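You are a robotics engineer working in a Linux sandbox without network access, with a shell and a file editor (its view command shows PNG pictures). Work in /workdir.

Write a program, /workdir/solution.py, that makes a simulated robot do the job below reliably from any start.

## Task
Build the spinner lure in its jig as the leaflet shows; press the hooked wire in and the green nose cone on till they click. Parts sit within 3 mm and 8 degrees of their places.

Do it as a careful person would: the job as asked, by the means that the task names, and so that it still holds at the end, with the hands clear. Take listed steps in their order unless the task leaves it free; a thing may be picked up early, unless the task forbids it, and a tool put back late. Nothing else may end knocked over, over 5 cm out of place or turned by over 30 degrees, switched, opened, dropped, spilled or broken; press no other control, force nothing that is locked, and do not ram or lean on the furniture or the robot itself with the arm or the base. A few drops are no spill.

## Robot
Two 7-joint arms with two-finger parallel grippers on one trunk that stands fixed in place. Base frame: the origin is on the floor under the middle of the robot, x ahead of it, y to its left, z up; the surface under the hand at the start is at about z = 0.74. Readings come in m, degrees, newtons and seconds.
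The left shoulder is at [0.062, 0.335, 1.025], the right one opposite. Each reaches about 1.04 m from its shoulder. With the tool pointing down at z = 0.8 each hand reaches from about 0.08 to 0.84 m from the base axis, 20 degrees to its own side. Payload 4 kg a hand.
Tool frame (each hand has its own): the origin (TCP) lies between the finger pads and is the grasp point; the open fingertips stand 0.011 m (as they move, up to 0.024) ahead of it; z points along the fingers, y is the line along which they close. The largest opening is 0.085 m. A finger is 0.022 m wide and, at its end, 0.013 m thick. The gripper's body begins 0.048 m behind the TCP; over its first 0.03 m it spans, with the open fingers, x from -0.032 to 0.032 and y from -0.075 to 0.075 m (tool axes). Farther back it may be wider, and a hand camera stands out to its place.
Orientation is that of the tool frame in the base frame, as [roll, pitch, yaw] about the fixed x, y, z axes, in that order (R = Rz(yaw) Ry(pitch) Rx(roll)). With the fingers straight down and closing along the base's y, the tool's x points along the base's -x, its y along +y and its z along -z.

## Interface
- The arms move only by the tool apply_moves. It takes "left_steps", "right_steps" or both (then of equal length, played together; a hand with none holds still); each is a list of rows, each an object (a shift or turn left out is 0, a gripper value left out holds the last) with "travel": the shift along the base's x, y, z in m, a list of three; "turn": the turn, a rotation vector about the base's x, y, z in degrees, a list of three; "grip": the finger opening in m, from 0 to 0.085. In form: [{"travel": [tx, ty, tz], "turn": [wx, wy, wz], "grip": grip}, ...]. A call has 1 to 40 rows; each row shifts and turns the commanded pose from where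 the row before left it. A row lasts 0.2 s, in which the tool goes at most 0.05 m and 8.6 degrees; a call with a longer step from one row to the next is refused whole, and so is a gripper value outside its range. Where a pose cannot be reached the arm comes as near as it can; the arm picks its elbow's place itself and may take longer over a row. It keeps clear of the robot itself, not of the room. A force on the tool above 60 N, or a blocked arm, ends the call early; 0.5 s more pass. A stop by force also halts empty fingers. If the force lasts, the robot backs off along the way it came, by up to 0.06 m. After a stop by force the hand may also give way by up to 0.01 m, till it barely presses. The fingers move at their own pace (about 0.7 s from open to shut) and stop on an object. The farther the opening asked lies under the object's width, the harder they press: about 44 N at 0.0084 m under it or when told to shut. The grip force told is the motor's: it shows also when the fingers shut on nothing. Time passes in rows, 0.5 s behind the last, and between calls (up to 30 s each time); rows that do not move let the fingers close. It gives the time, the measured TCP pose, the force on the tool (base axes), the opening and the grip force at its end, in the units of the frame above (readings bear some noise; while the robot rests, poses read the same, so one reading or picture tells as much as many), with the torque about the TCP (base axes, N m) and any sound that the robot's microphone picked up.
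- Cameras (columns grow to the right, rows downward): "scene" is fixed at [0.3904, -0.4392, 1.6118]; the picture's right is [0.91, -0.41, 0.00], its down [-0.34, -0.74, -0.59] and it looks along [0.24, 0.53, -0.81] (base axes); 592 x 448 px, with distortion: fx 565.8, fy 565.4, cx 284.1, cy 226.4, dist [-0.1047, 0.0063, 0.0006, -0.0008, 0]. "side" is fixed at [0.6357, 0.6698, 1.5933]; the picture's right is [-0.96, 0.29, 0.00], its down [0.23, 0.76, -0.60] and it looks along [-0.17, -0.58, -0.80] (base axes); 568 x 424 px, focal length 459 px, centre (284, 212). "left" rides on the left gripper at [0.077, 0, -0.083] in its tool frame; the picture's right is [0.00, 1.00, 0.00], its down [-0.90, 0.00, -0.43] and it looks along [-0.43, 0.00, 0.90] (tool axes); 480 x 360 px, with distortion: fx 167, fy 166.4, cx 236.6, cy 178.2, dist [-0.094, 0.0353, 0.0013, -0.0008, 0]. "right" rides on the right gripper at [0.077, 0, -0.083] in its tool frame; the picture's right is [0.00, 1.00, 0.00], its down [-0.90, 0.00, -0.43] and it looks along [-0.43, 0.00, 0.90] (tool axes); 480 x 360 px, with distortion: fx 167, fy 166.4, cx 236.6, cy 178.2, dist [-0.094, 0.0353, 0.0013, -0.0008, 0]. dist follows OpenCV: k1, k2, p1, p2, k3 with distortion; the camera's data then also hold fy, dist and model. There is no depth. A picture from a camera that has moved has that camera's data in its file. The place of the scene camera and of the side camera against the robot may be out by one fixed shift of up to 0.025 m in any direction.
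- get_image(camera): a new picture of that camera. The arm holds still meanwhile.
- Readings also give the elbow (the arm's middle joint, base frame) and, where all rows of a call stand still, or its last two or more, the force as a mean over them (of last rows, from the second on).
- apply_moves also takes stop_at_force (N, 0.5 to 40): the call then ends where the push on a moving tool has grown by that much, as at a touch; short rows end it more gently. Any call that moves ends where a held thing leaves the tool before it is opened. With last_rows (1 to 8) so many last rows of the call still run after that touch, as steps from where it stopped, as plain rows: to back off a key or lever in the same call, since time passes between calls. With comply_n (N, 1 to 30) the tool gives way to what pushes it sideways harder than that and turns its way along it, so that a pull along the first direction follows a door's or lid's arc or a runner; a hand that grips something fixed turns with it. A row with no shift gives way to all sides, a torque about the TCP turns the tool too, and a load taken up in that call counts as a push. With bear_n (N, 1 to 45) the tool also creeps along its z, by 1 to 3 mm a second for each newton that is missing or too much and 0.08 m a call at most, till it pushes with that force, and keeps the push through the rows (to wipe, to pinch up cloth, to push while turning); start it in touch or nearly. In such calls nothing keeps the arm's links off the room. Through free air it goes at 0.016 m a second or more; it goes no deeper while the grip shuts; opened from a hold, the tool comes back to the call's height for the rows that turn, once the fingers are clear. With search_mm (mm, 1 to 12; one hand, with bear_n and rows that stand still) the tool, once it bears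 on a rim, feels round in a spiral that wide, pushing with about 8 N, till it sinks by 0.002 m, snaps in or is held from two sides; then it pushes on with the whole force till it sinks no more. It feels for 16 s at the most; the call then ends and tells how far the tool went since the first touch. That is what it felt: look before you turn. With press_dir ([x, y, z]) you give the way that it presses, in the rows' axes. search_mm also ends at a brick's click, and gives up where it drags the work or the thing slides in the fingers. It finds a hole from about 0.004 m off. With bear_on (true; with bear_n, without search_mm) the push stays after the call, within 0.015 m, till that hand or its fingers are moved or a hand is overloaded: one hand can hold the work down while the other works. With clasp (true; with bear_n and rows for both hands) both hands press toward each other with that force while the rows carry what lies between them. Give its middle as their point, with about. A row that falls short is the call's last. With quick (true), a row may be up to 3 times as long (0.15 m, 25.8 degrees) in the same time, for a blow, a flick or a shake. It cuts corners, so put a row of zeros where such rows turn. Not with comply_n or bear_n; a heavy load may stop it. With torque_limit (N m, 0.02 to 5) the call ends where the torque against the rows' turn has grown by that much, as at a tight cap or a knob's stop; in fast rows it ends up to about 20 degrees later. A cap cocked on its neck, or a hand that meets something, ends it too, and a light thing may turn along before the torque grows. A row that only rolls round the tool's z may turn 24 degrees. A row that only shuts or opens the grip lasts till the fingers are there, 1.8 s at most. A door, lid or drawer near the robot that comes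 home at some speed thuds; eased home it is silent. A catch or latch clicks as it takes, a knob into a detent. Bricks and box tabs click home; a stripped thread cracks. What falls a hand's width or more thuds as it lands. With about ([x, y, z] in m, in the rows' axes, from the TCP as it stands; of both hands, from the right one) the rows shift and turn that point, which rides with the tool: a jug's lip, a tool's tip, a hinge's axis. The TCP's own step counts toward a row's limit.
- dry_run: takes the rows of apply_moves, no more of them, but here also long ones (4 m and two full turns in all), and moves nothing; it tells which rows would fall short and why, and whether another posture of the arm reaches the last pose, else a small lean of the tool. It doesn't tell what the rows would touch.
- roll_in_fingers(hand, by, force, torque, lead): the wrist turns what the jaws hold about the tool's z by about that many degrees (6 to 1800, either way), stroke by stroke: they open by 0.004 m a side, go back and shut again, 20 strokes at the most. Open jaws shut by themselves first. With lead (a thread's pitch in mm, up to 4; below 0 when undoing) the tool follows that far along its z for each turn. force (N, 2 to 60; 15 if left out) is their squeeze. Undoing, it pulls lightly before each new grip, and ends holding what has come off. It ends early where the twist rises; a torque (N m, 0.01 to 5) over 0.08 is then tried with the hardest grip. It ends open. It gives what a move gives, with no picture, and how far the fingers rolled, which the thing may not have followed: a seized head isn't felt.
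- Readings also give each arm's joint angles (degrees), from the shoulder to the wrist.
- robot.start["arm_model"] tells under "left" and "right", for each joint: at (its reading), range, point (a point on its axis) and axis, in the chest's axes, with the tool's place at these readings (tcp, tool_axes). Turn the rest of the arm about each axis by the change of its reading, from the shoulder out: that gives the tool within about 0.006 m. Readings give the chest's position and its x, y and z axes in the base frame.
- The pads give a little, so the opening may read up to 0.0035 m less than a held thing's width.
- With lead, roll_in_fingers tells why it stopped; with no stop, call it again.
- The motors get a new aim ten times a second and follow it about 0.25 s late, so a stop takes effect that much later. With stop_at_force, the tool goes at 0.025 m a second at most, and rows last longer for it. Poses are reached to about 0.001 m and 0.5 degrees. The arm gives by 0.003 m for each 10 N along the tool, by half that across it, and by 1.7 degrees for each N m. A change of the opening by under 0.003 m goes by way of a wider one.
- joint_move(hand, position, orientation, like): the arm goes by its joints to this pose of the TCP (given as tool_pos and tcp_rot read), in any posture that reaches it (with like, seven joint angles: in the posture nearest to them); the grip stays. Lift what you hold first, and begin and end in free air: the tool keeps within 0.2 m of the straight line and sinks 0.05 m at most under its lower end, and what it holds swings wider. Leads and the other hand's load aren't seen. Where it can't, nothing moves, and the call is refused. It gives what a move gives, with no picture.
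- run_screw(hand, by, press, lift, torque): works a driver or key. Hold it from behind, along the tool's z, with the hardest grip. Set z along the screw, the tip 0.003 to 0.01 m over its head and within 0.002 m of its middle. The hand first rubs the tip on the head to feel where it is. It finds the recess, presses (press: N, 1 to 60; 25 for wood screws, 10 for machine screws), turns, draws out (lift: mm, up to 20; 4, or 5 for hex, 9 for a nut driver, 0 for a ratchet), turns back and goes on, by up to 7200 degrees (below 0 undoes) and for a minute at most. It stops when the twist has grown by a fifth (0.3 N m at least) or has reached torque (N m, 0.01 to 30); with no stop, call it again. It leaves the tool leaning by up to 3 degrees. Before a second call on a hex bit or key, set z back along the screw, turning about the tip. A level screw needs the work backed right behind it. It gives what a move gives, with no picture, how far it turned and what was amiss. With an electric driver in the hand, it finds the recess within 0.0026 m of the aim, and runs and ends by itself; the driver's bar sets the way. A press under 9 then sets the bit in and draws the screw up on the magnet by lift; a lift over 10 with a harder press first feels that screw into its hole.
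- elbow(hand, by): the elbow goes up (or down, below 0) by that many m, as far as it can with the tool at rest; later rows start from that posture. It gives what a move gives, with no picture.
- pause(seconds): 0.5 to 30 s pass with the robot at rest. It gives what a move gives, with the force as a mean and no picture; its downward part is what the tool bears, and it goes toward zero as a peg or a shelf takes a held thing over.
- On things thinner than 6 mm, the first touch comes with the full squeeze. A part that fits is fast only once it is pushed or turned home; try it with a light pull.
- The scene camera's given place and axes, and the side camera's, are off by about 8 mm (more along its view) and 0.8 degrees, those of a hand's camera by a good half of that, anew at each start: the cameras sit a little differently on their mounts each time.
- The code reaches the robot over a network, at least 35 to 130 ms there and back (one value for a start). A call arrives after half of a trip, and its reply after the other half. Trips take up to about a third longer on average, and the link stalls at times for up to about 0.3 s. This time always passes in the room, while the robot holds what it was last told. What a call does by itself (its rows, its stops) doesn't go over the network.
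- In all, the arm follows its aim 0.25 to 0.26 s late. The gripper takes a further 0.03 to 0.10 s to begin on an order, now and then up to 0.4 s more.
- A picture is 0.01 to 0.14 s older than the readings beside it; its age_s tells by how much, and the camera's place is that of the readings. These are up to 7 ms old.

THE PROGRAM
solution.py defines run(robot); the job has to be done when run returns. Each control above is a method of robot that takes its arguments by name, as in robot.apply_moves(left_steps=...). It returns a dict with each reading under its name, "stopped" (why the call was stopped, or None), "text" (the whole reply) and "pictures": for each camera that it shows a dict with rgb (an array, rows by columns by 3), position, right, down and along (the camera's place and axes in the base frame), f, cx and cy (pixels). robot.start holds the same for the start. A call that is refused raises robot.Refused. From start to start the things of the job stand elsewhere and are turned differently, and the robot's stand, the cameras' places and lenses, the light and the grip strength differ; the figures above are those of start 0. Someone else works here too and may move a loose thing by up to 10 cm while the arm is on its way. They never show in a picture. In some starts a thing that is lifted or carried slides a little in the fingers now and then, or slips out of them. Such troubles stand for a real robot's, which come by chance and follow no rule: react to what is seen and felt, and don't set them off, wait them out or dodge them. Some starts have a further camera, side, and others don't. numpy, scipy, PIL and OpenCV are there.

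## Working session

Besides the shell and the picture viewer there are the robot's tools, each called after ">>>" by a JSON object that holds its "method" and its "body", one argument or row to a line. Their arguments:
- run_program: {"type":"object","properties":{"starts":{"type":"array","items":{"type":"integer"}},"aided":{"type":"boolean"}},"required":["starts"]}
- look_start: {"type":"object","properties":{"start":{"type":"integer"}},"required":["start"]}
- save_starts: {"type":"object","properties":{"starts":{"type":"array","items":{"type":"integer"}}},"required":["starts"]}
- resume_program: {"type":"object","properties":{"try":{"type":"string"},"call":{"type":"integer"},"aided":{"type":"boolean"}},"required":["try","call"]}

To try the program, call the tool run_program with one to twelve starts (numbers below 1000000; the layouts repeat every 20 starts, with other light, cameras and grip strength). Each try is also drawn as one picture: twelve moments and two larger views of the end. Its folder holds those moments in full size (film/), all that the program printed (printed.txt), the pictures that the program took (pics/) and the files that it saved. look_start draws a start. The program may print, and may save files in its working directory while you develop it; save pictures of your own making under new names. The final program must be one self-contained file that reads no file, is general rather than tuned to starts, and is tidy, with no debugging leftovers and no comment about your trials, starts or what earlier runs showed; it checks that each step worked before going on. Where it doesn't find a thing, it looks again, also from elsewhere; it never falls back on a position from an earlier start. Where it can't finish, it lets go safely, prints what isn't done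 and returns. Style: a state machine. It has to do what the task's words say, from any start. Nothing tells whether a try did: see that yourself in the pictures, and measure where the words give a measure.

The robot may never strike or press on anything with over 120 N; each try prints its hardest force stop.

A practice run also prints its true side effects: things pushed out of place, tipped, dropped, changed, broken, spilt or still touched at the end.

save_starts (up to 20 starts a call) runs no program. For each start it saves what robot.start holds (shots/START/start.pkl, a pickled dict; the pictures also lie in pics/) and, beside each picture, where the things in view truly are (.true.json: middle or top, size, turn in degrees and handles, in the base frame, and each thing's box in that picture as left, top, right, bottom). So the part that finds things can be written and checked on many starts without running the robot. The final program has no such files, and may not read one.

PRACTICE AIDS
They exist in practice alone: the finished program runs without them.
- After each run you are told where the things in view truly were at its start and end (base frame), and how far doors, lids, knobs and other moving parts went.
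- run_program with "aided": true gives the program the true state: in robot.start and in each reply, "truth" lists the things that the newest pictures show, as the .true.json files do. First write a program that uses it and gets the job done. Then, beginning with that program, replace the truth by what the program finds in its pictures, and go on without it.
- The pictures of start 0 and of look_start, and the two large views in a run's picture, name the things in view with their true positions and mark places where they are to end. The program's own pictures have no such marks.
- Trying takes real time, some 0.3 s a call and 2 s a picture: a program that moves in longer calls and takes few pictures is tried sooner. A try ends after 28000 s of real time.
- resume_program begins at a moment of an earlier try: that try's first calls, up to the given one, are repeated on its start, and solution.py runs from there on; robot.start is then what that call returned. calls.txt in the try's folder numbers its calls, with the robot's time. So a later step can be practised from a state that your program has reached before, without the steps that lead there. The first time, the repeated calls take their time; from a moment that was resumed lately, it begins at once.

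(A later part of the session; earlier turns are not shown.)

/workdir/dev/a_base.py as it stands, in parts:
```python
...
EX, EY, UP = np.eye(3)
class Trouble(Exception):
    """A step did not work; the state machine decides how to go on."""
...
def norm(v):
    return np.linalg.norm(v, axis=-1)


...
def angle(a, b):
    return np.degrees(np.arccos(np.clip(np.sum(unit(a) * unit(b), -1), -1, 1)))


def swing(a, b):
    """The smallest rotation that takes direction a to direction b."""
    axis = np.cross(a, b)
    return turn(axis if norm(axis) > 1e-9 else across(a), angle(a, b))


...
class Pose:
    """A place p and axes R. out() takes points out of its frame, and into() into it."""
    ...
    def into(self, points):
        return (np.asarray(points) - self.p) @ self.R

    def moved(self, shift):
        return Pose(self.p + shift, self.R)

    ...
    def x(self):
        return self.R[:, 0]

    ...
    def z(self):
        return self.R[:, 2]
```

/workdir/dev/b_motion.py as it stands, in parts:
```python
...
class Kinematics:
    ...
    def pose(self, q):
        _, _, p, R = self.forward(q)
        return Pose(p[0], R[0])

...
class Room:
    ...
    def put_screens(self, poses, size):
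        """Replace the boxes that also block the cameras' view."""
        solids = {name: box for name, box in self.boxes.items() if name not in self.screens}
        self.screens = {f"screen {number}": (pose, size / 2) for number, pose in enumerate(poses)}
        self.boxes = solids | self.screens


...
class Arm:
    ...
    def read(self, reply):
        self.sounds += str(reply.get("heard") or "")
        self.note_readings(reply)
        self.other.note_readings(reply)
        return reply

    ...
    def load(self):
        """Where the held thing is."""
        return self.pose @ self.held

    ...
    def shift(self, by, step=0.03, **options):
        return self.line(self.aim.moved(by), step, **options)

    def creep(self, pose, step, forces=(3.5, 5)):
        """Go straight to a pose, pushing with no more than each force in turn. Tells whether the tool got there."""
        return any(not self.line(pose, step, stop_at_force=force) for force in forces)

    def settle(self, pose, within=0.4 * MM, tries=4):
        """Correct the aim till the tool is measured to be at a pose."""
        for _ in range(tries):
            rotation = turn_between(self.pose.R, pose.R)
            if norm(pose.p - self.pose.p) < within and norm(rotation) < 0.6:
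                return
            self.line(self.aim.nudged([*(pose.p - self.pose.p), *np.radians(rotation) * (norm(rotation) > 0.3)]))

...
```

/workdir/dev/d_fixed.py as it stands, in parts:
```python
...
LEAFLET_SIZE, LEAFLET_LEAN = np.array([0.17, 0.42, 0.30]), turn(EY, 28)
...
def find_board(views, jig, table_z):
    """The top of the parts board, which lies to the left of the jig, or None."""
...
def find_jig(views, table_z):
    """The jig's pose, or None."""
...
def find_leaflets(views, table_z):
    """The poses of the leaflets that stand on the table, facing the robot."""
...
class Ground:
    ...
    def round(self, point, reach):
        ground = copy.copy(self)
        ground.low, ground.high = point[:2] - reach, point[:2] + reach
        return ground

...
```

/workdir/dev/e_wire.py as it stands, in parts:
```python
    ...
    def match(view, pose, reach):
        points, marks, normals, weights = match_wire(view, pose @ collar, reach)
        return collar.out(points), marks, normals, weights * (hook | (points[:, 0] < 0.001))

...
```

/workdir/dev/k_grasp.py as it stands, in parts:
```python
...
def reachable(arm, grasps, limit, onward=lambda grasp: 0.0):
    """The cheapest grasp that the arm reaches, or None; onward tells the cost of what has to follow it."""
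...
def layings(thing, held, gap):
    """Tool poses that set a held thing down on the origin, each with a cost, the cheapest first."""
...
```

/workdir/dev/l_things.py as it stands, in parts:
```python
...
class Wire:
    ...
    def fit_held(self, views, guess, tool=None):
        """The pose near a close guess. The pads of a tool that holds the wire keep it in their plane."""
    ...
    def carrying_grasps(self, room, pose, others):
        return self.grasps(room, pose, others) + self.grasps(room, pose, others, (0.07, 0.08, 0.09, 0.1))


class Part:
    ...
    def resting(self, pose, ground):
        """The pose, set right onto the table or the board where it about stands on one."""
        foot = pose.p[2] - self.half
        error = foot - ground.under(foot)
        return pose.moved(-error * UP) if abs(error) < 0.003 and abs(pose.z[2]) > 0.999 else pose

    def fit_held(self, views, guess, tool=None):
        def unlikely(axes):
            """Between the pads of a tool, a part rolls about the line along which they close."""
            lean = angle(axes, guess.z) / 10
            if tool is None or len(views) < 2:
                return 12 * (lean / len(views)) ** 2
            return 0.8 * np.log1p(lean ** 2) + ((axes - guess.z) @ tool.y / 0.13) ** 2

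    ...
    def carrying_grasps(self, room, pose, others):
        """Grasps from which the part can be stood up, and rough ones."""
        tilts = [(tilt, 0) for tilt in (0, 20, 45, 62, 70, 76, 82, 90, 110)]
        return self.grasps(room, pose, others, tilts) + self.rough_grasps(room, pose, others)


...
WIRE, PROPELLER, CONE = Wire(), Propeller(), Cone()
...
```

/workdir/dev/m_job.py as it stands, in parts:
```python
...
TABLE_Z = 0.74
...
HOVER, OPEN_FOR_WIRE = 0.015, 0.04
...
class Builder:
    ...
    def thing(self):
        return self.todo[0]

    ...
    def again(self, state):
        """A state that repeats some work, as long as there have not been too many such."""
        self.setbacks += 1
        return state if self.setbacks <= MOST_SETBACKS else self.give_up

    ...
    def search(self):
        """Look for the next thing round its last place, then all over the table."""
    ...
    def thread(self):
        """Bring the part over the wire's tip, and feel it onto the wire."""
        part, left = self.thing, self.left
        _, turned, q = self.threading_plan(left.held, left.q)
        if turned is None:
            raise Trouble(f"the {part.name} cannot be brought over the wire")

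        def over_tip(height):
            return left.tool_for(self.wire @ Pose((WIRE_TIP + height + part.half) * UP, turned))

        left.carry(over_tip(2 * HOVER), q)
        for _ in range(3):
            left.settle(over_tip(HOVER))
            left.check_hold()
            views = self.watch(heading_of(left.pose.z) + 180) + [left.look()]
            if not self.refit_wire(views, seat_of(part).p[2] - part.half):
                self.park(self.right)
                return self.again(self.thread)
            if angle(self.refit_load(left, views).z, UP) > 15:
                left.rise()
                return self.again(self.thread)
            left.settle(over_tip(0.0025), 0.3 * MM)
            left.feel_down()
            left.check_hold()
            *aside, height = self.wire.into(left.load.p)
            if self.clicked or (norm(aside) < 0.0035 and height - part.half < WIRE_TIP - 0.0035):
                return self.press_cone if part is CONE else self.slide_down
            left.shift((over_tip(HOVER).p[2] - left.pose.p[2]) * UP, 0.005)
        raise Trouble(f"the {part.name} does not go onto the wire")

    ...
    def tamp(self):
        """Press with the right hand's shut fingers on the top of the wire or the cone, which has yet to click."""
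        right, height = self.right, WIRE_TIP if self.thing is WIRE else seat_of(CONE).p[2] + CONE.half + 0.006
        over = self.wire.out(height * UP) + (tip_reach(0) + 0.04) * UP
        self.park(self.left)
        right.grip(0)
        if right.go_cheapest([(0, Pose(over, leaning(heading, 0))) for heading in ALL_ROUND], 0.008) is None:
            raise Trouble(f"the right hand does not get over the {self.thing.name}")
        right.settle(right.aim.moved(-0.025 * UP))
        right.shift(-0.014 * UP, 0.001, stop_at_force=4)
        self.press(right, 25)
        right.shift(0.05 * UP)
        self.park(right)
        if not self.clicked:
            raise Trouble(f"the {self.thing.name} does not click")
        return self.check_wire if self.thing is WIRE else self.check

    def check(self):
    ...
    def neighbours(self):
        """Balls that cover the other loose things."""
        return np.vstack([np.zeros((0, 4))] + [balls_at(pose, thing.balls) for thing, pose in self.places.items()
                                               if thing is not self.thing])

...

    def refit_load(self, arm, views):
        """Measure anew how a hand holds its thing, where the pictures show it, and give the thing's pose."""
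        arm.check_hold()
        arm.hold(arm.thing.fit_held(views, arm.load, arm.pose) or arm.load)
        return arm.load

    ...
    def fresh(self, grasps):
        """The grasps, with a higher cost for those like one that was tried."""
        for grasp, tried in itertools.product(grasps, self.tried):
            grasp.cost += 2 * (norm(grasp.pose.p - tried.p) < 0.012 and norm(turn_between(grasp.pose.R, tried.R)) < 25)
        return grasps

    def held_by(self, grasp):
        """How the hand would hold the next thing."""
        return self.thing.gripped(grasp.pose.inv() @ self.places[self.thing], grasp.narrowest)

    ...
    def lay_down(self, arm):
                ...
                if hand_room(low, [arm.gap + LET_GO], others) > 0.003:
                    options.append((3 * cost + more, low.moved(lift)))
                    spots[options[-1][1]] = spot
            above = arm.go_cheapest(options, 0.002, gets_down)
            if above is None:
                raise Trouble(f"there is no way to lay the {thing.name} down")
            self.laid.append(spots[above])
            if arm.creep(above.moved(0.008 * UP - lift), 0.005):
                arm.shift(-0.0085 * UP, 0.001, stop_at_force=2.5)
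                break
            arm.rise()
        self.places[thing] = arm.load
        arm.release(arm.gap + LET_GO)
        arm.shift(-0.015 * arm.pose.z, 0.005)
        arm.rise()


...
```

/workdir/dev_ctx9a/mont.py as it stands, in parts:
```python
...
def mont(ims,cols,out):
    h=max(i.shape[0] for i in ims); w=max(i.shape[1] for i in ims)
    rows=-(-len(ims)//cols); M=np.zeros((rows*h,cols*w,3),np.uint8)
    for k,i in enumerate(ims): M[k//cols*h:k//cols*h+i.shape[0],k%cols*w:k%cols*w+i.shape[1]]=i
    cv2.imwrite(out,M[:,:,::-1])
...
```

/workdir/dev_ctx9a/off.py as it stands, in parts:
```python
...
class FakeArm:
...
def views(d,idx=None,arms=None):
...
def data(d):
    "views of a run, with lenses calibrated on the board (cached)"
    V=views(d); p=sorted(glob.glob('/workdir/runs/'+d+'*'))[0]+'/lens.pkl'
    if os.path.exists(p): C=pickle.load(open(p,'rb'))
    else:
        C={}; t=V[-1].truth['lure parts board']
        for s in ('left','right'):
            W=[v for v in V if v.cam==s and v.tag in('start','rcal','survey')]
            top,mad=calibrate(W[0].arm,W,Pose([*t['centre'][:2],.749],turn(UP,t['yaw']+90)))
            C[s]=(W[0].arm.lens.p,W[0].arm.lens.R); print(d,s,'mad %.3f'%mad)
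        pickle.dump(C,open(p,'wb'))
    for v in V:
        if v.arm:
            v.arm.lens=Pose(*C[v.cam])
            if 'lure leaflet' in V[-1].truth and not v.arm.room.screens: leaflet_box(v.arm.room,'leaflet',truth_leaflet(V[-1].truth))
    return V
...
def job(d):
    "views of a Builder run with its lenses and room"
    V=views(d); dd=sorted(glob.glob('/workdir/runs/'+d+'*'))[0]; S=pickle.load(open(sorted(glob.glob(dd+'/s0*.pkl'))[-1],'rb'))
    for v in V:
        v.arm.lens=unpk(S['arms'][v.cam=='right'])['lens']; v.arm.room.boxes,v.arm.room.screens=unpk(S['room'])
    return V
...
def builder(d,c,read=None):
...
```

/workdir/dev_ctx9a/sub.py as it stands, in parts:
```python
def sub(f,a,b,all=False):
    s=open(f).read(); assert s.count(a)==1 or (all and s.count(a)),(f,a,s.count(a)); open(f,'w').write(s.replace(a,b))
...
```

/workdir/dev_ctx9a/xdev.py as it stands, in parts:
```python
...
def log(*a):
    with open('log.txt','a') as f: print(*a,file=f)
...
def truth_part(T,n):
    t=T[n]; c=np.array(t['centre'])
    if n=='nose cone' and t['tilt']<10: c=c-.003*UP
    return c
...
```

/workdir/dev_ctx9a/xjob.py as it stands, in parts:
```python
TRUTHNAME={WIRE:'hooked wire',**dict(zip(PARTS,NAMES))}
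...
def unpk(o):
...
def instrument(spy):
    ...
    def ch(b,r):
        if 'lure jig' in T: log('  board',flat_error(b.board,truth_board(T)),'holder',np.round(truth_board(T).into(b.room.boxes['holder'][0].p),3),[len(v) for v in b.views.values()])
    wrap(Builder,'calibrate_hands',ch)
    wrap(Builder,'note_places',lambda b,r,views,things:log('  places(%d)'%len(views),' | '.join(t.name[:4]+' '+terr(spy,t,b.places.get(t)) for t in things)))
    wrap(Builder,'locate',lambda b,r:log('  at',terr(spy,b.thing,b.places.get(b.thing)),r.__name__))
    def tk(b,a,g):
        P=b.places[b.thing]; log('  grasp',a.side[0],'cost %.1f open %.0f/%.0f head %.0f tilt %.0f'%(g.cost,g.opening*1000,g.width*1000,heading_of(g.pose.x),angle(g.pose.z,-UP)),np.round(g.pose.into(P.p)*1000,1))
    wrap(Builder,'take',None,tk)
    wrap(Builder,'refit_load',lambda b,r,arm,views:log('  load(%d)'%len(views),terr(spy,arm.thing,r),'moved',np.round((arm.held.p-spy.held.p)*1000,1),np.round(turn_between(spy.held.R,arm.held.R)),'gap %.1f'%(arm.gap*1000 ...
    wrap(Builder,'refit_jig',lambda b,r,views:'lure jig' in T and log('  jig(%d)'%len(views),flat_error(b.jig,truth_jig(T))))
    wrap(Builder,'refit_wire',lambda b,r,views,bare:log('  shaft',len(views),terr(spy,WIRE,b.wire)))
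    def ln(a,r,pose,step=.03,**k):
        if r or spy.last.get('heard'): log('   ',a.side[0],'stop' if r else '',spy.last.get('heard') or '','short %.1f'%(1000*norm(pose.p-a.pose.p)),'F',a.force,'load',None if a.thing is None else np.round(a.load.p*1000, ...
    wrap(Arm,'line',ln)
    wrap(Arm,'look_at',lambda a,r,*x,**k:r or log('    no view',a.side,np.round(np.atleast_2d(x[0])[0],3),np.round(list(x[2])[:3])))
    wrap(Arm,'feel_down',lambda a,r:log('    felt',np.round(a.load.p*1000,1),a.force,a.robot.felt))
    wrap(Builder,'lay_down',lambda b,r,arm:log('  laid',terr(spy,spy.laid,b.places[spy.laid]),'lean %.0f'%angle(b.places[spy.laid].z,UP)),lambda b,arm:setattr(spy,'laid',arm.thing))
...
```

View /tmp/m.png

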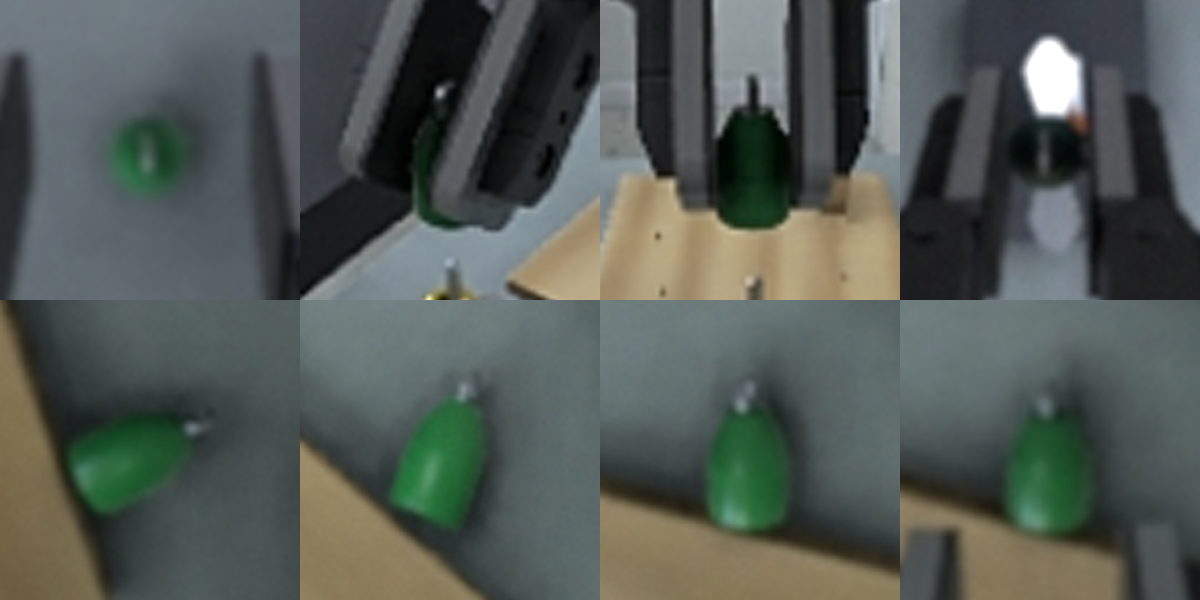

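```bash
cd /workdir/runs; cat > /tmp/a.py <<'E'
exec(open('/workdir/dev/off.py').read())
V=job('035_start151'); last={}
for v in V:
    for n in ('nose cone','lure parts board','red bead'):
        t=v.truth.get(n)
        if t is None: continue
        k=(tuple(np.round(t['centre'],3)),t['tilt'])
        if n not in last or norm(np.array(k[0])-last[n][0])>0.004: print(v.i,v.tag,v.read['time'],n,t['centre'],t['tilt'])
        last[n]=k
b,T=builder('035_start151',457)
print(b.board.p,b.places[CONE].p,b.places[CONE].z)
gs=b.fresh(CONE.carrying_grasps(b.room,b.places[CONE],b.neighbours()))
for g in gs: g.c0=g.cost; g.cost+=layings(CONE,b.held_by(g),g.narrowest)[0][0]
g=reachable(b.left,gs,14); print(g.c0,g.cost,g.pose.into(b.places[CONE].p),angle(g.pose.z,-b.places[CONE].z))
for c,t in layings(CONE,b.held_by(g),g.narrowest)[:3]: print(c,(t@b.held_by(g)).p,angle((t@b.held_by(g)).z,UP),angle(t.z,-UP))
b2,_=builder('035_start151',476); print(b2.laid)
E
python3 /tmp/a.py; grep -n "red bead\|propeller" -A3 035_start151/log.txt | sed -n '8,60p' | cut -c1-150
```

```text
0 find_workplace:hooked wire 0.0 nose cone [0.391, 0.055, 0.763] 0
0 find_workplace:hooked wire 0.0 lure parts board [0.42, 0.145, 0.761] 0
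0 find_workplace:hooked wire 0.0 red bead [0.351, 0.178, 0.757] 4
40 locate:red bead 404.0 nose cone [0.623, -0.006, 0.747] 98
40 locate:red bead 404.0 lure parts board [0.464, 0.058, 0.761] 0
40 locate:red bead 404.0 red bead [0.402, 0.054, 0.756] 0
50 thread:red bead 460.4 red bead [0.41, -0.203, 0.953] 0
53 check:red bead 479.5 red bead [0.41, -0.202, 0.886] 0
83 locate:nose cone 763.0 nose cone [0.498, -0.003, 0.756] 90
87 locate:nose cone 812.1 nose cone [0.465, -0.053, 0.757] 90
96 locate:nose cone 879.9 nose cone [0.55, -0.027, 0.756] 90
105 locate:nose cone 969.5 nose cone [0.528, -0.238, 0.754] 0
108 thread:nose cone 1013.5 nose cone [0.409, -0.201, 0.959] 1
111 press_cone:nose cone 1029.2 nose cone [0.408, -0.201, 0.937] 1
[0.4644 0.0578 0.749 ] [ 0.4956 -0.0047  0.7574] [0.5996 0.7747 0.2007]
1.308948812131367 1.7259735092175865 [-0.007   0.0001  0.0186] 23.511867062920867
0.4170246970862196 [0.     0.     0.0117] 4.067383240345818 19.999999999999993
0.6326892124225555 [0.     0.     0.0119] 8.697568993399187 14.999999999999996
0.8033125582222636 [-0.      0.      0.0121] 2.7229739229260983 24.99999999999999
[array([ 0.492 , -0.0173,  0.749 ]), array([ 0.4461, -0.0661,  0.749 ])]
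57:recover:red bead c216 p40 t391 cpu19
58:locate:red bead c218 p40 t396 cpu19
59-  places(5) red  [-0.5  0.5  1.9] tilt 0/0 | prop [-1.   0.4  1. ] yaw -2 tilt 20/30 | yell [0.9 0.3 0.5] tilt 0/0 | nose [-2.6 -0.4  1.6] tilt 113
60-  at [-0.5  0.5  1.9] tilt 0/0 locate
61:locate:red bead c233 p47 t422 cpu24
62-  at [-0.3  1.2  0.5] tilt 0/0 pick
63:pick:red bead c238 p49 t432 cpu25
64-  grasp l cost 0.0 open 34/18 head -120 tilt 38 [-7.1 -0.  19.7]
65-  gap 17.4 [-0.3 -0.6  0.8]
66:thread:red bead c247 p50 t449 cpu25
67-  shaft 3 [-0.2 -0.3  0. ] dir 1.1 tilt 0.0 roll -0
68-  load(3) [-0.6  0.4  0.5] tilt 0/0 moved [ 1.1  0.3 -0.1] [-0.  0.  0.] gap 17.4
69-    felt [ 410.1 -202.2  886.2] [-0.4  0.5  0.6] ('stopped in row 1 (left hand): it sank and bears again, or is held from two sides; the commanded 
70:slide_down:red bead c264 p53 t476 cpu26
71:check:red bead c267 p53 t480 cpu26
72-  seated [-0.4 -0.7  0.5] tilt 0/0 False [ 0.3 -0.2  1. ]
73-  TRUE [0.41, -0.202, 0.886] 110.0 0 jig [0.41, -0.215] -90.0
74:next_thing:red bead c269 p55 t480 cpu26
75:locate:propeller c270 p55 t482 cpu26
76-  at [-0.2 -0.4 -0.7] yaw -0 tilt 27/30 pick
77:pick:propeller c280 p58 t496 cpu27
78:set_aside:propeller c280 p58 t496 cpu27
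79-  grasp l cost 7.2 open 24/8 head 179 tilt 0 [21.  -0.9 18.4]
80-  gap 1.1 [-0.1  0.   1.8]
81-  laid [-0.6 -2.9  5.5] yaw 18 tilt 32/0 lean 32
82:locate:propeller c300 p59 t529 cpu28
83-  at [-0.4  0.1  0. ] yaw 0 tilt 0/0 pick
84:pick:propeller c307 p61 t540 cpu29
85-  grasp l cost 0.1 open 28/12 head -21 tilt 38 [-7.5 -0.  20.2]
86-  gap 12.5 [-0.2  0.5  0.6]
87:thread:propeller c319 p62 t565 cpu29
88-  shaft 3 [-0.1 -0.3  0.1] dir 1.2 tilt 0.0 roll -0
89-  load(3) [ 0.5 -0.8  0.6] yaw -3 tilt 0/0 moved [ 0.8 -0.7 -0.1] [-2.  0.  2.] gap 12.5
90-    felt [ 410.7 -203.   900.8] [-0.7  0.9  0.5] ('stopped in row 1 (left hand): it sank and bears again, or is held from two sides; the commanded 
91:slide_down:propeller c340 p65 t598 cpu30
92:check:propeller c343 p65 t602 cpu30
93-  seated [ 0.2  0.8 -1.3] yaw -0 tilt 0/0 skew 4.4 true 95.0 [-1.1  0.4 -1.4]
94:check_blades:propeller c345 p67 t602 cpu31
95-  seated [-0.2 -0.3 -0.8] yaw 0 tilt 0/0 skew 4.9 true 95.0 [-0.  -0.1 -0.9]
96:straighten:propeller c349 p69 t606 cpu32
97:check_blades:propeller c362 p69 t628 cpu32
98-  seated [ 0.3  0.1 -0.2] yaw -1 tilt 0/0 skew 1.2 true 92.0 [-0.4  0.4 -0.3]
99-  TRUE [0.41, -0.202, 0.9] 92.0 0 jig [0.41, -0.215] -90.0
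100:next_thing:propeller c366 p71 t631 cpu33
101-locate:yellow bead c367 p71 t635 cpu33
102-  at [-0.3 -0.1  0.5] tilt 0/0 pick
103-pick:yellow bead c372 p73 t643 cpu33
```

```bash
cd /workdir/runs; cat > /tmp/a.py <<'E'
import glob,re,collections
R=[];L=collections.defaultdict(list);n=0; small=collections.Counter()
for f in sorted(glob.glob('/workdir/runs/0[23]*/log.txt')):
    if int(f.split('/')[3][:3])<25: continue
    st=''
    for l in open(f):
        if l[0].isalpha(): st=l.split(' c')[0] if 'cone' not in l else l[:l.index('cone')+4]
        m=re.search(r'tilt (\d+)/(\d+)',l)
        if not m: continue
        a,b=int(m[1]),int(m[2]); part=st.split(':')[-1]
        if l.startswith('  load(') and 'thread' in st:
            n+=1
            bb=min(b,180-b)
            if a>3 or bb>5: print(f.split('/')[3],part,l.strip()[:90])
        if l.startswith('  at') and 55<b<125 and l.strip().endswith(('pick','set_aside')): L[part].append((a,b))
print(n)
for k,v in L.items(): print(k,v)
E
python3 /tmp/a.py
```

```text
025_start51 red bead load(3) [-0.1  0.2  0.8] tilt 0/39 moved [-5.5  0.3  2.5] [-0. -0.  0.] gap 17.2
025_start51 red bead load(3) [-0.1 -0.   0.2] tilt 22/40 moved [ 0.4 -0.   0.2] [  4. -21.   3.] gap 17.2
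025_start51 red bead load(3) [-0.4  0.3  0.5] tilt 63/56 moved [-1.5 -0.  -0.2] [ 0. 61. 12.] gap 17.2
026_start51 red bead load(3) [0.3 0.1 0. ] tilt 13/4 moved [ 0.1 -0.2 -0.6] [ 1. 13.  1.] gap 17.6
026_start51 yellow bead load(3) [ 1.2  0.  -1.1] tilt 33/90 moved [-1.  -0.4 -0.1] [ 3. 33.  5.] gap 13.1
026_start51 yellow bead load(2) [-1.1  0.7 -0.9] tilt 0/83 moved [-1.   0.4  0.8] [0. 0. 0.] gap 13.1
026_start51 yellow bead load(2) [ 0.1  1.4 -0.6] tilt 0/83 moved [ 0.3  0.3 -0.5] [-0.  0.  0.] gap 13.1
026_start51 yellow bead load(2) [-0.8  1.5 -0.9] tilt 0/83 moved [ 0.4  0.2 -0.2] [-0.  0.  0.] gap 13.1
027_start51 yellow bead load(3) [0.3 0.6 0.2] tilt 21/71 moved [-0.4 -0.1 -2.3] [ 7. 19.  8.] gap 15.4
027_start51 yellow bead load(2) [-0.1  0.3 -0.2] tilt 0/91 moved [-0.5 -0.2  0.5] [0. 0. 0.] gap 15.4
027_start51 yellow bead load(2) [ 0.7  0.6 -0.2] tilt 0/91 moved [ 0.1 -0.  -0.1] [-0. -0. -0.] gap 15.4
027_start51 yellow bead load(2) [-0.2  0.6 -0.3] tilt 0/91 moved [-0.   0.2  0. ] [ 0. -0. -0.] gap 15.4
027_start51 yellow bead load(3) [ 0.6 -0.1  0.2] tilt 0/8 moved [-0.9 -0.1 -2.2] [-0.  0. -0.] gap 15.0
027_start88 yellow bead load(3) [0.5 0.3 0.2] tilt 13/0 moved [-0.4 -0.2 -0.9] [ 2. 13.  1.] gap 15.9
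027_start91 yellow bead load(3) [0.1 0.4 0. ] tilt 0/12 moved [-1.   0.2 -0.8] [-0. -0.  0.] gap 15.4
028_start97 yellow bead load(3) [-0.  -0.1 -0.2] tilt 45/0 moved [-0.2 -0.3 -0.1] [-1. 46. -1.] gap 15.4
028_start97 yellow bead load(3) [-0.2 -0.6  0.4] tilt 0/7 moved [-0.2 -0.  -0.7] [ 0.  0. -0.] gap 15.5
029_start101 yellow bead load(3) [-0.3  0.4  0.5] tilt 13/0 moved [ 0.4  0.2 -0.4] [ 6. 11.  5.] gap 15.6
029_start103 yellow bead load(3) [-0.7  1.2 -0.7] tilt 12/0 moved [-1.2  0.2 -0.2] [-2. 12. -1.] gap 15.4
029_start104 yellow bead load(3) [ 0.2  0.  -0.7] tilt 14/2 moved [0.2 0.5 0.6] [ -6. -12.  -4.] gap 15.7
029_start97 yellow bead load(3) [0.6 0.2 0.2] tilt 16/2 moved [-0.  -0.3 -0.9] [-1. 16. -1.] gap 15.4
029_start97 yellow bead load(3) [ 0.2 -0.   0.6] tilt 0/14 moved [ 0.4 -0.1 -0.7] [-0. -0. -0.] gap 15.4
032_start107 yellow bead load(3) [ 0.1  0.5 -0.1] tilt 0/6 moved [-0.3  0.1 -0.1] [-0.  0.  0.] gap 15.2
032_start117 nose cone load(1) [-1.2  0.7 -1.6] tilt 0/13 yaw 75 moved [ 0.2 -0.6 -0.2] [ 64.  -0. -34.] gap 14.7
032_start119 nose cone load(3) [ 0.2 -0.4  0.4] tilt 17/0 yaw -0 moved [0.6 0.2 0.3] [ -2. -17.  -1.] gap 14.7
032_start119 nose cone load(3) [-0.7 -1.5 -3. ] tilt 0/17 yaw -0 moved [-0.2 -0.1 -0.4] [-1.  0.  1.] gap 14.7
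032_start124 yellow bead load(3) [-0.6  0.6 -0.7] tilt 13/0 moved [-2.3 -0.  -1. ] [-0. 13. -0.] gap 15.3
032_start97 yellow bead load(3) [-0.9 -0.2  0.5] tilt 12/0 moved [ 0.3  0.7 -0.7] [-1. 12. -1.] gap 15.7
035_start142 yellow bead load(3) [-0.  -0.2  0.1] tilt 13/0 moved [1.  0.1 0.4] [ 1. 13.  1.] gap 16.1
035_start144 nose cone load(3) [ 0.1 -4.   1.8] tilt 22/0 yaw 52 moved [4.2 0.2 1. ] [ 39. -21. -33.] gap 14.5
035_start144 nose cone load(3) [-1.  -1.  -2.4] tilt 17/23 yaw -2 moved [-5.  -0.5 -2.1] [-29.  16.  24.] gap 14.
035_start144 nose cone load(3) [-0.1 -0.2  0.5] tilt 0/6 yaw -2 moved [ 0.   0.4 -0.5] [-1. -0.  1.] gap 14.2
035_start148 red bead load(3) [-0.1  0.8 -0.2] tilt 0/8 moved [-0.2 -0.2 -0.2] [ 0.  0. -0.] gap 17.5
370
nose cone [(99, 98), (88, 90), (82, 90), (99, 98), (78, 90), (87, 90), (77, 90), (84, 90), (84, 90), (95, 98), (82, 90), (94, 98), (78, 90), (79, 90), (83, 90)]
propeller [(80, 85), (51, 85), (34, 87), (87, 95), (89, 85), (57, 85), (85, 85), (57, 85)]
brass body [(92, 90), (114, 112), (94, 90), (100, 101), (92, 101), (94, 101), (91, 101), (92, 101), (93, 101), (93, 101), (92, 101), (92, 101), (92, 101), (92, 101), (92, 101), (92, 101), (92, 101), (92, 101), (92, 101), (92, 101), (92, 101), (92, 101), (92, 101), (94, 101), (92, 101), (92, 101), (106, 101), (91, 90), (96, 101), (103, 101), (95, 90), (85, 90), (107, 101), (88, 90)]
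yellow bead [(56, 84), (56, 84), (56, 84), (54, 84), (53, 108), (55, 59)]
```

```bash
cd /workdir/runs; cat > /tmp/a.py <<'E'
exec(open('/workdir/dev/off.py').read())
import re,collections
out=collections.defaultdict(list)
for f in sorted(glob.glob('/workdir/runs/03[25]*/log.txt')+glob.glob('/workdir/runs/029*/log.txt')+glob.glob('/workdir/runs/028_start97/log.txt')):
    d=f.split('/')[3]; L=open(f).read().split('\n')
    try: V=job(d+'/') if False else None
    except Exception: continue
    for i,l in enumerate(L):
        m=re.match(r'thread:(.*) c(\d+) p(\d+)',l)
        if not m or not L[i-1].startswith('  gap') or m[1]=='propeller': continue
        nxt=[x for x in L[i+1:i+6] if x.startswith('  load(3)')]
        if not nxt or any(x.startswith('  !!') for x in L[i+1:i+3]): continue
        try:
            S=pickle.load(open('/workdir/runs/%s/s%04d.pkl'%(d,int(m[2])),'rb'))
            A=unpk(S['arms'][0]); arms={s:FakeArm(s) for s in('left','right')}
            W=views(d+'/../'+d,range(int(m[3]),int(m[3])+3),arms)
        except Exception as e: print(d,e); continue
        if len(W)<3 or W[-1].cam!='left': continue
        for s,a in zip(('left','right'),S['arms']): arms[s].lens=unpk(a)['lens']; arms[s].room.boxes,arms[s].room.screens=unpk(S['room'])
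        part=A['thing']; tool=W[-1].tool; guess=tool@A['held']; T=W[-1].truth; n=TRUTHNAME[part]
        r=[]
        for tl in (tool,None):
            P=part.fit_held(W,guess,tl) or guess
            r+=[1000*norm((P.p-truth_part(T,n))[:2]),angle(P.z,UP)]
        out[part.name].append(r+[min(T[n]['tilt'],180-T[n]['tilt'])])
        if r[1]>3 or r[3]>3 or r[2]>1.6: print(d,part.name,np.round(out[part.name][-1],1))
for k,v in out.items(): v=np.array(v); print(k,len(v),v.mean(0),v.max(0))
E
python3 /tmp/a.py
```

```text
028_start97 yellow bead [ 0.1 45.4  0.1  0.   0. ]
028_start97 nose cone [2.1 0.1 2.1 0.1 0. ]
029_start104 yellow bead [ 0.4 12.7  0.4 12.4  2. ]
029_start97 yellow bead [ 0.5 15.7  0.4  0.2  2. ]
032_start119 nose cone [ 0.5 16.8  0.4 15.   0. ]
032_start124 yellow bead [ 0.9 12.8  0.9  0.   0. ]
032_start97 yellow bead [ 0.9 12.2  0.8  0.   0. ]
035_start142 yellow bead [ 0.2 13.   0.2 12.8  0. ]
035_start144 nose cone [ 4.  22.3  1.1  0.1  0. ]
orange skirt 32 [0.6141 0.1295 0.6141 0.1295 0.75  ] [1.1584 0.4842 1.1584 0.4842 5.    ]
brass body 32 [0.5733 0.1396 0.5733 0.1396 0.3125] [1.1038 0.5244 1.1038 0.5244 1.    ]
red bead 32 [0.5378 0.1438 0.5378 0.1438 0.75  ] [1.1493 0.4344 1.1493 0.4344 8.    ]
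yellow bead 33 [0.5691 3.4952 0.5655 0.8742 0.9394] [ 1.1094 45.4381  1.1094 12.8176  7.    ]
nose cone 31 [0.6748 1.4018 0.5809 0.6305 0.3548] [ 3.9746 22.2656  2.0677 15.0036  3.    ]
```

```bash
cd /workdir/dev; cat > /tmp/e.py <<'E'
exec(open('/workdir/dev/sub.py').read())
f='l_things.py'
sub(f,'''                return 12 * (lean / len(views)) ** 2
''','''                return 12 * lean ** 2
''')
sub(f,'''        """The pose, set right onto the table or the board where it about stands on one."""
''','''        """The pose, set right onto the table or the board where it about stands or lies on one."""
        if not self.reversible and 0 < pose.z[2] < 0.28:
            return Pose(pose.p, swing(pose.z, pose.z * [1, 1, 0]) @ pose.R)
''')
f='m_job.py'
sub(f,'''    def refit_load(self, arm, views):
''','''    def refit_load(self, arm, views, may_have_rolled=True):
''')
sub(f,'''arm.thing.fit_held(views, arm.load, arm.pose) or arm.load)''','''arm.thing.fit_held(views, arm.load, arm.pose if may_have_rolled else None) or arm.load)''')
sub(f,'''        for _ in range(3):
            left.settle(over_tip(HOVER))''','''        for attempt in range(3):
            left.settle(over_tip(HOVER))''')
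sub(f,'angle(self.refit_load(left, views).z, UP) > 15','angle(self.refit_load(left, views, attempt > 0).z, UP) > 15')
sub(f,'''        if not self.clicked:
            raise Trouble(f"the {self.thing.name} does not click")
        return self.check_wire if self.thing is WIRE else self.check
''','''        if self.thing is WIRE:
            return self.again(self.check_wire)
        return self.check if self.clicked else self.again(self.pick)
''')
sub(f,'''                arm.shift(-0.0085 * UP, 0.001, stop_at_force=2.5)
''','''                arm.creep(arm.aim.moved(-0.0085 * UP), 0.001, (2.5, 3))
''')
f='xjob.py'
sub(f,"lambda b,r,arm,views:log('  load","lambda b,r,arm,views,*x:log('  load")
sub(f,"lambda b,arm,views:setattr(spy,'held'","lambda b,arm,views,*x:setattr(spy,'held'")
E
python3 /tmp/e.py; cat > /tmp/a.py <<'E'
exec(open('/workdir/dev/off.py').read())
V=views('035_start140',range(12))
for n in (4,6,8):
    W=V[:n]; lf=find_leaflets(W,TABLE_Z); 
    for v in W: v.arm.room.put_screens([],LEAFLET_SIZE)
    jig=find_jig(W,TABLE_Z); board=jig and find_board(W,jig,TABLE_Z)
    print(n,[l.p for l in lf],jig and jig.p,board and board.p)
print(V[-1].truth.get('lure leaflet'))
mont([np.clip(v.rgb,0,255).astype(np.uint8) for v in V[:12]],4,'/tmp/m.png')
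im=cv2.imread('/tmp/m.png'); cv2.imwrite('/tmp/m.png',cv2.resize(im,None,fx=.7,fy=.7,interpolation=cv2.INTER_AREA))
E
python3 /tmp/a.py
```

```text
4 [] [ 0.5102 -0.1204  0.792 ] [0.525  0.2396 0.749 ]
6 [] [ 0.5104 -0.1204  0.792 ] [0.52   0.2396 0.749 ]
8 [] [ 0.5105 -0.1207  0.792 ] [0.52   0.2393 0.749 ]
None
```

View /tmp/m.png

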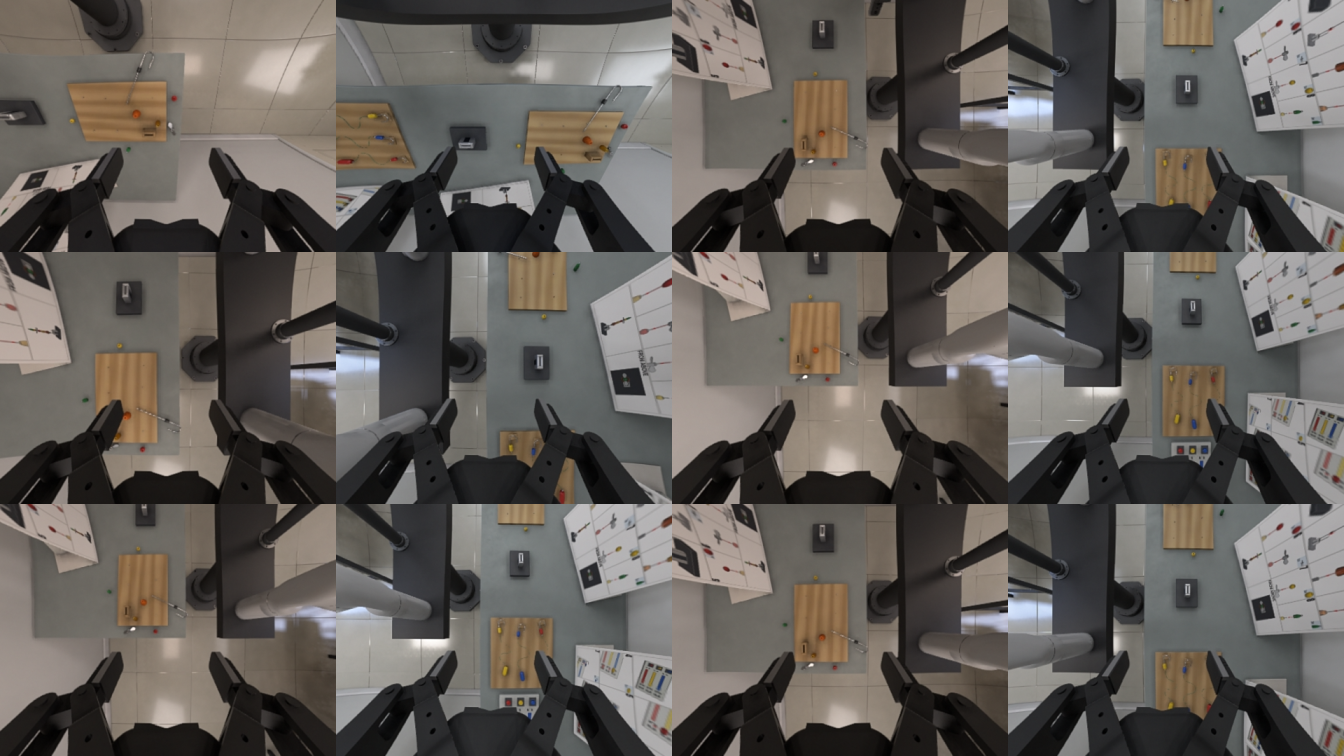

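```bash
cd /workdir/dev; ls -la; wc -l [a-w]_*.py
```

```text
total 280
drwxr-xr-x  2 agent agent  4096 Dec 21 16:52 .
drwxr-xr-x 16 agent agent  4096 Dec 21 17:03 ..
-rw-r--r--  1 agent agent  3773 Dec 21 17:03 a_base.py
-rw-r--r--  1 agent agent 23538 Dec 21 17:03 b_motion.py
-rw-r--r--  1 agent agent    92 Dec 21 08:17 build.sh
-rw-r--r--  1 agent agent  9329 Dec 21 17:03 c_view.py
-rw-r--r--  1 agent agent 13753 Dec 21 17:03 d_fixed.py
-rw-r--r--  1 agent agent  1624 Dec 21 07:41 e1.py
-rw-r--r--  1 agent agent  1501 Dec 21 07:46 e2.py
-rw-r--r--  1 agent agent  1099 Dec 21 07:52 e3.py
-rw-r--r--  1 agent agent  1133 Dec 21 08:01 e4.py
-rw-r--r--  1 agent agent  4278 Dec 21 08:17 e5.py
-rw-r--r--  1 agent agent  3255 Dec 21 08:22 e6.py
-rw-r--r--  1 agent agent   967 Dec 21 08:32 e7.py
-rw-r--r--  1 agent agent   944 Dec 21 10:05 e8.py
-rw-r--r--  1 agent agent  1357 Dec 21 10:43 e9.py
-rw-r--r--  1 agent agent 11162 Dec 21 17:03 e_wire.py
-rw-r--r--  1 agent agent  7585 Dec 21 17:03 f_parts.py
-rw-r--r--  1 agent agent  5548 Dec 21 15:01 g_propeller.py
-rw-r--r--  1 agent agent   400 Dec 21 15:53 judge.py
-rw-r--r--  1 agent agent  4970 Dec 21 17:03 k_grasp.py
-rw-r--r--  1 agent agent 14863 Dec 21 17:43 l_things.py
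-rw-r--r--  1 agent agent 32378 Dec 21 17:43 m_job.py
-rw-r--r--  1 agent agent   922 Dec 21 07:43 mont.py
-rw-r--r--  1 agent agent   338 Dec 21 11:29 odd.sh
-rw-r--r--  1 agent agent  5127 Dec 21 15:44 off.py
-rw-r--r--  1 agent agent   275 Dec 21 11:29 sub.py
-rw-r--r--  1 agent agent   961 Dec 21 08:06 t1.py.txt
-rw-r--r--  1 agent agent  2785 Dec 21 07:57 t_cal.py.txt
-rw-r--r--  1 agent agent   445 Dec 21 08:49 t_prop.txt
-rw-r--r--  1 agent agent   527 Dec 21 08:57 t_round.txt
-rw-r--r--  1 agent agent   650 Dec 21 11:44 t_time.txt
-rw-r--r--  1 agent agent   512 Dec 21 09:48 t_w.txt
-rw-r--r--  1 agent agent  1218 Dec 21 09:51 t_w2.txt
-rw-r--r--  1 agent agent   429 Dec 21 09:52 t_w3.txt
-rw-r--r--  1 agent agent  6871 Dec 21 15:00 xdev.py
-rw-r--r--  1 agent agent   897 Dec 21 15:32 xinj.py
-rw-r--r--  1 agent agent   951 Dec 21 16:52 xinj2.py
-rw-r--r--  1 agent agent  7473 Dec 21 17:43 xjob.py
-rw-r--r--  1 agent agent  3932 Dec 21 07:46 xlib.py
-rw-r--r--  1 agent agent   366 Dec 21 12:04 xtest.py
   133 a_base.py
   478 b_motion.py
   194 c_view.py
   272 d_fixed.py
   213 e_wire.py
   142 f_parts.py
   105 g_propeller.py
   105 k_grasp.py
   278 l_things.py
   686 m_job.py
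  2606 total
```

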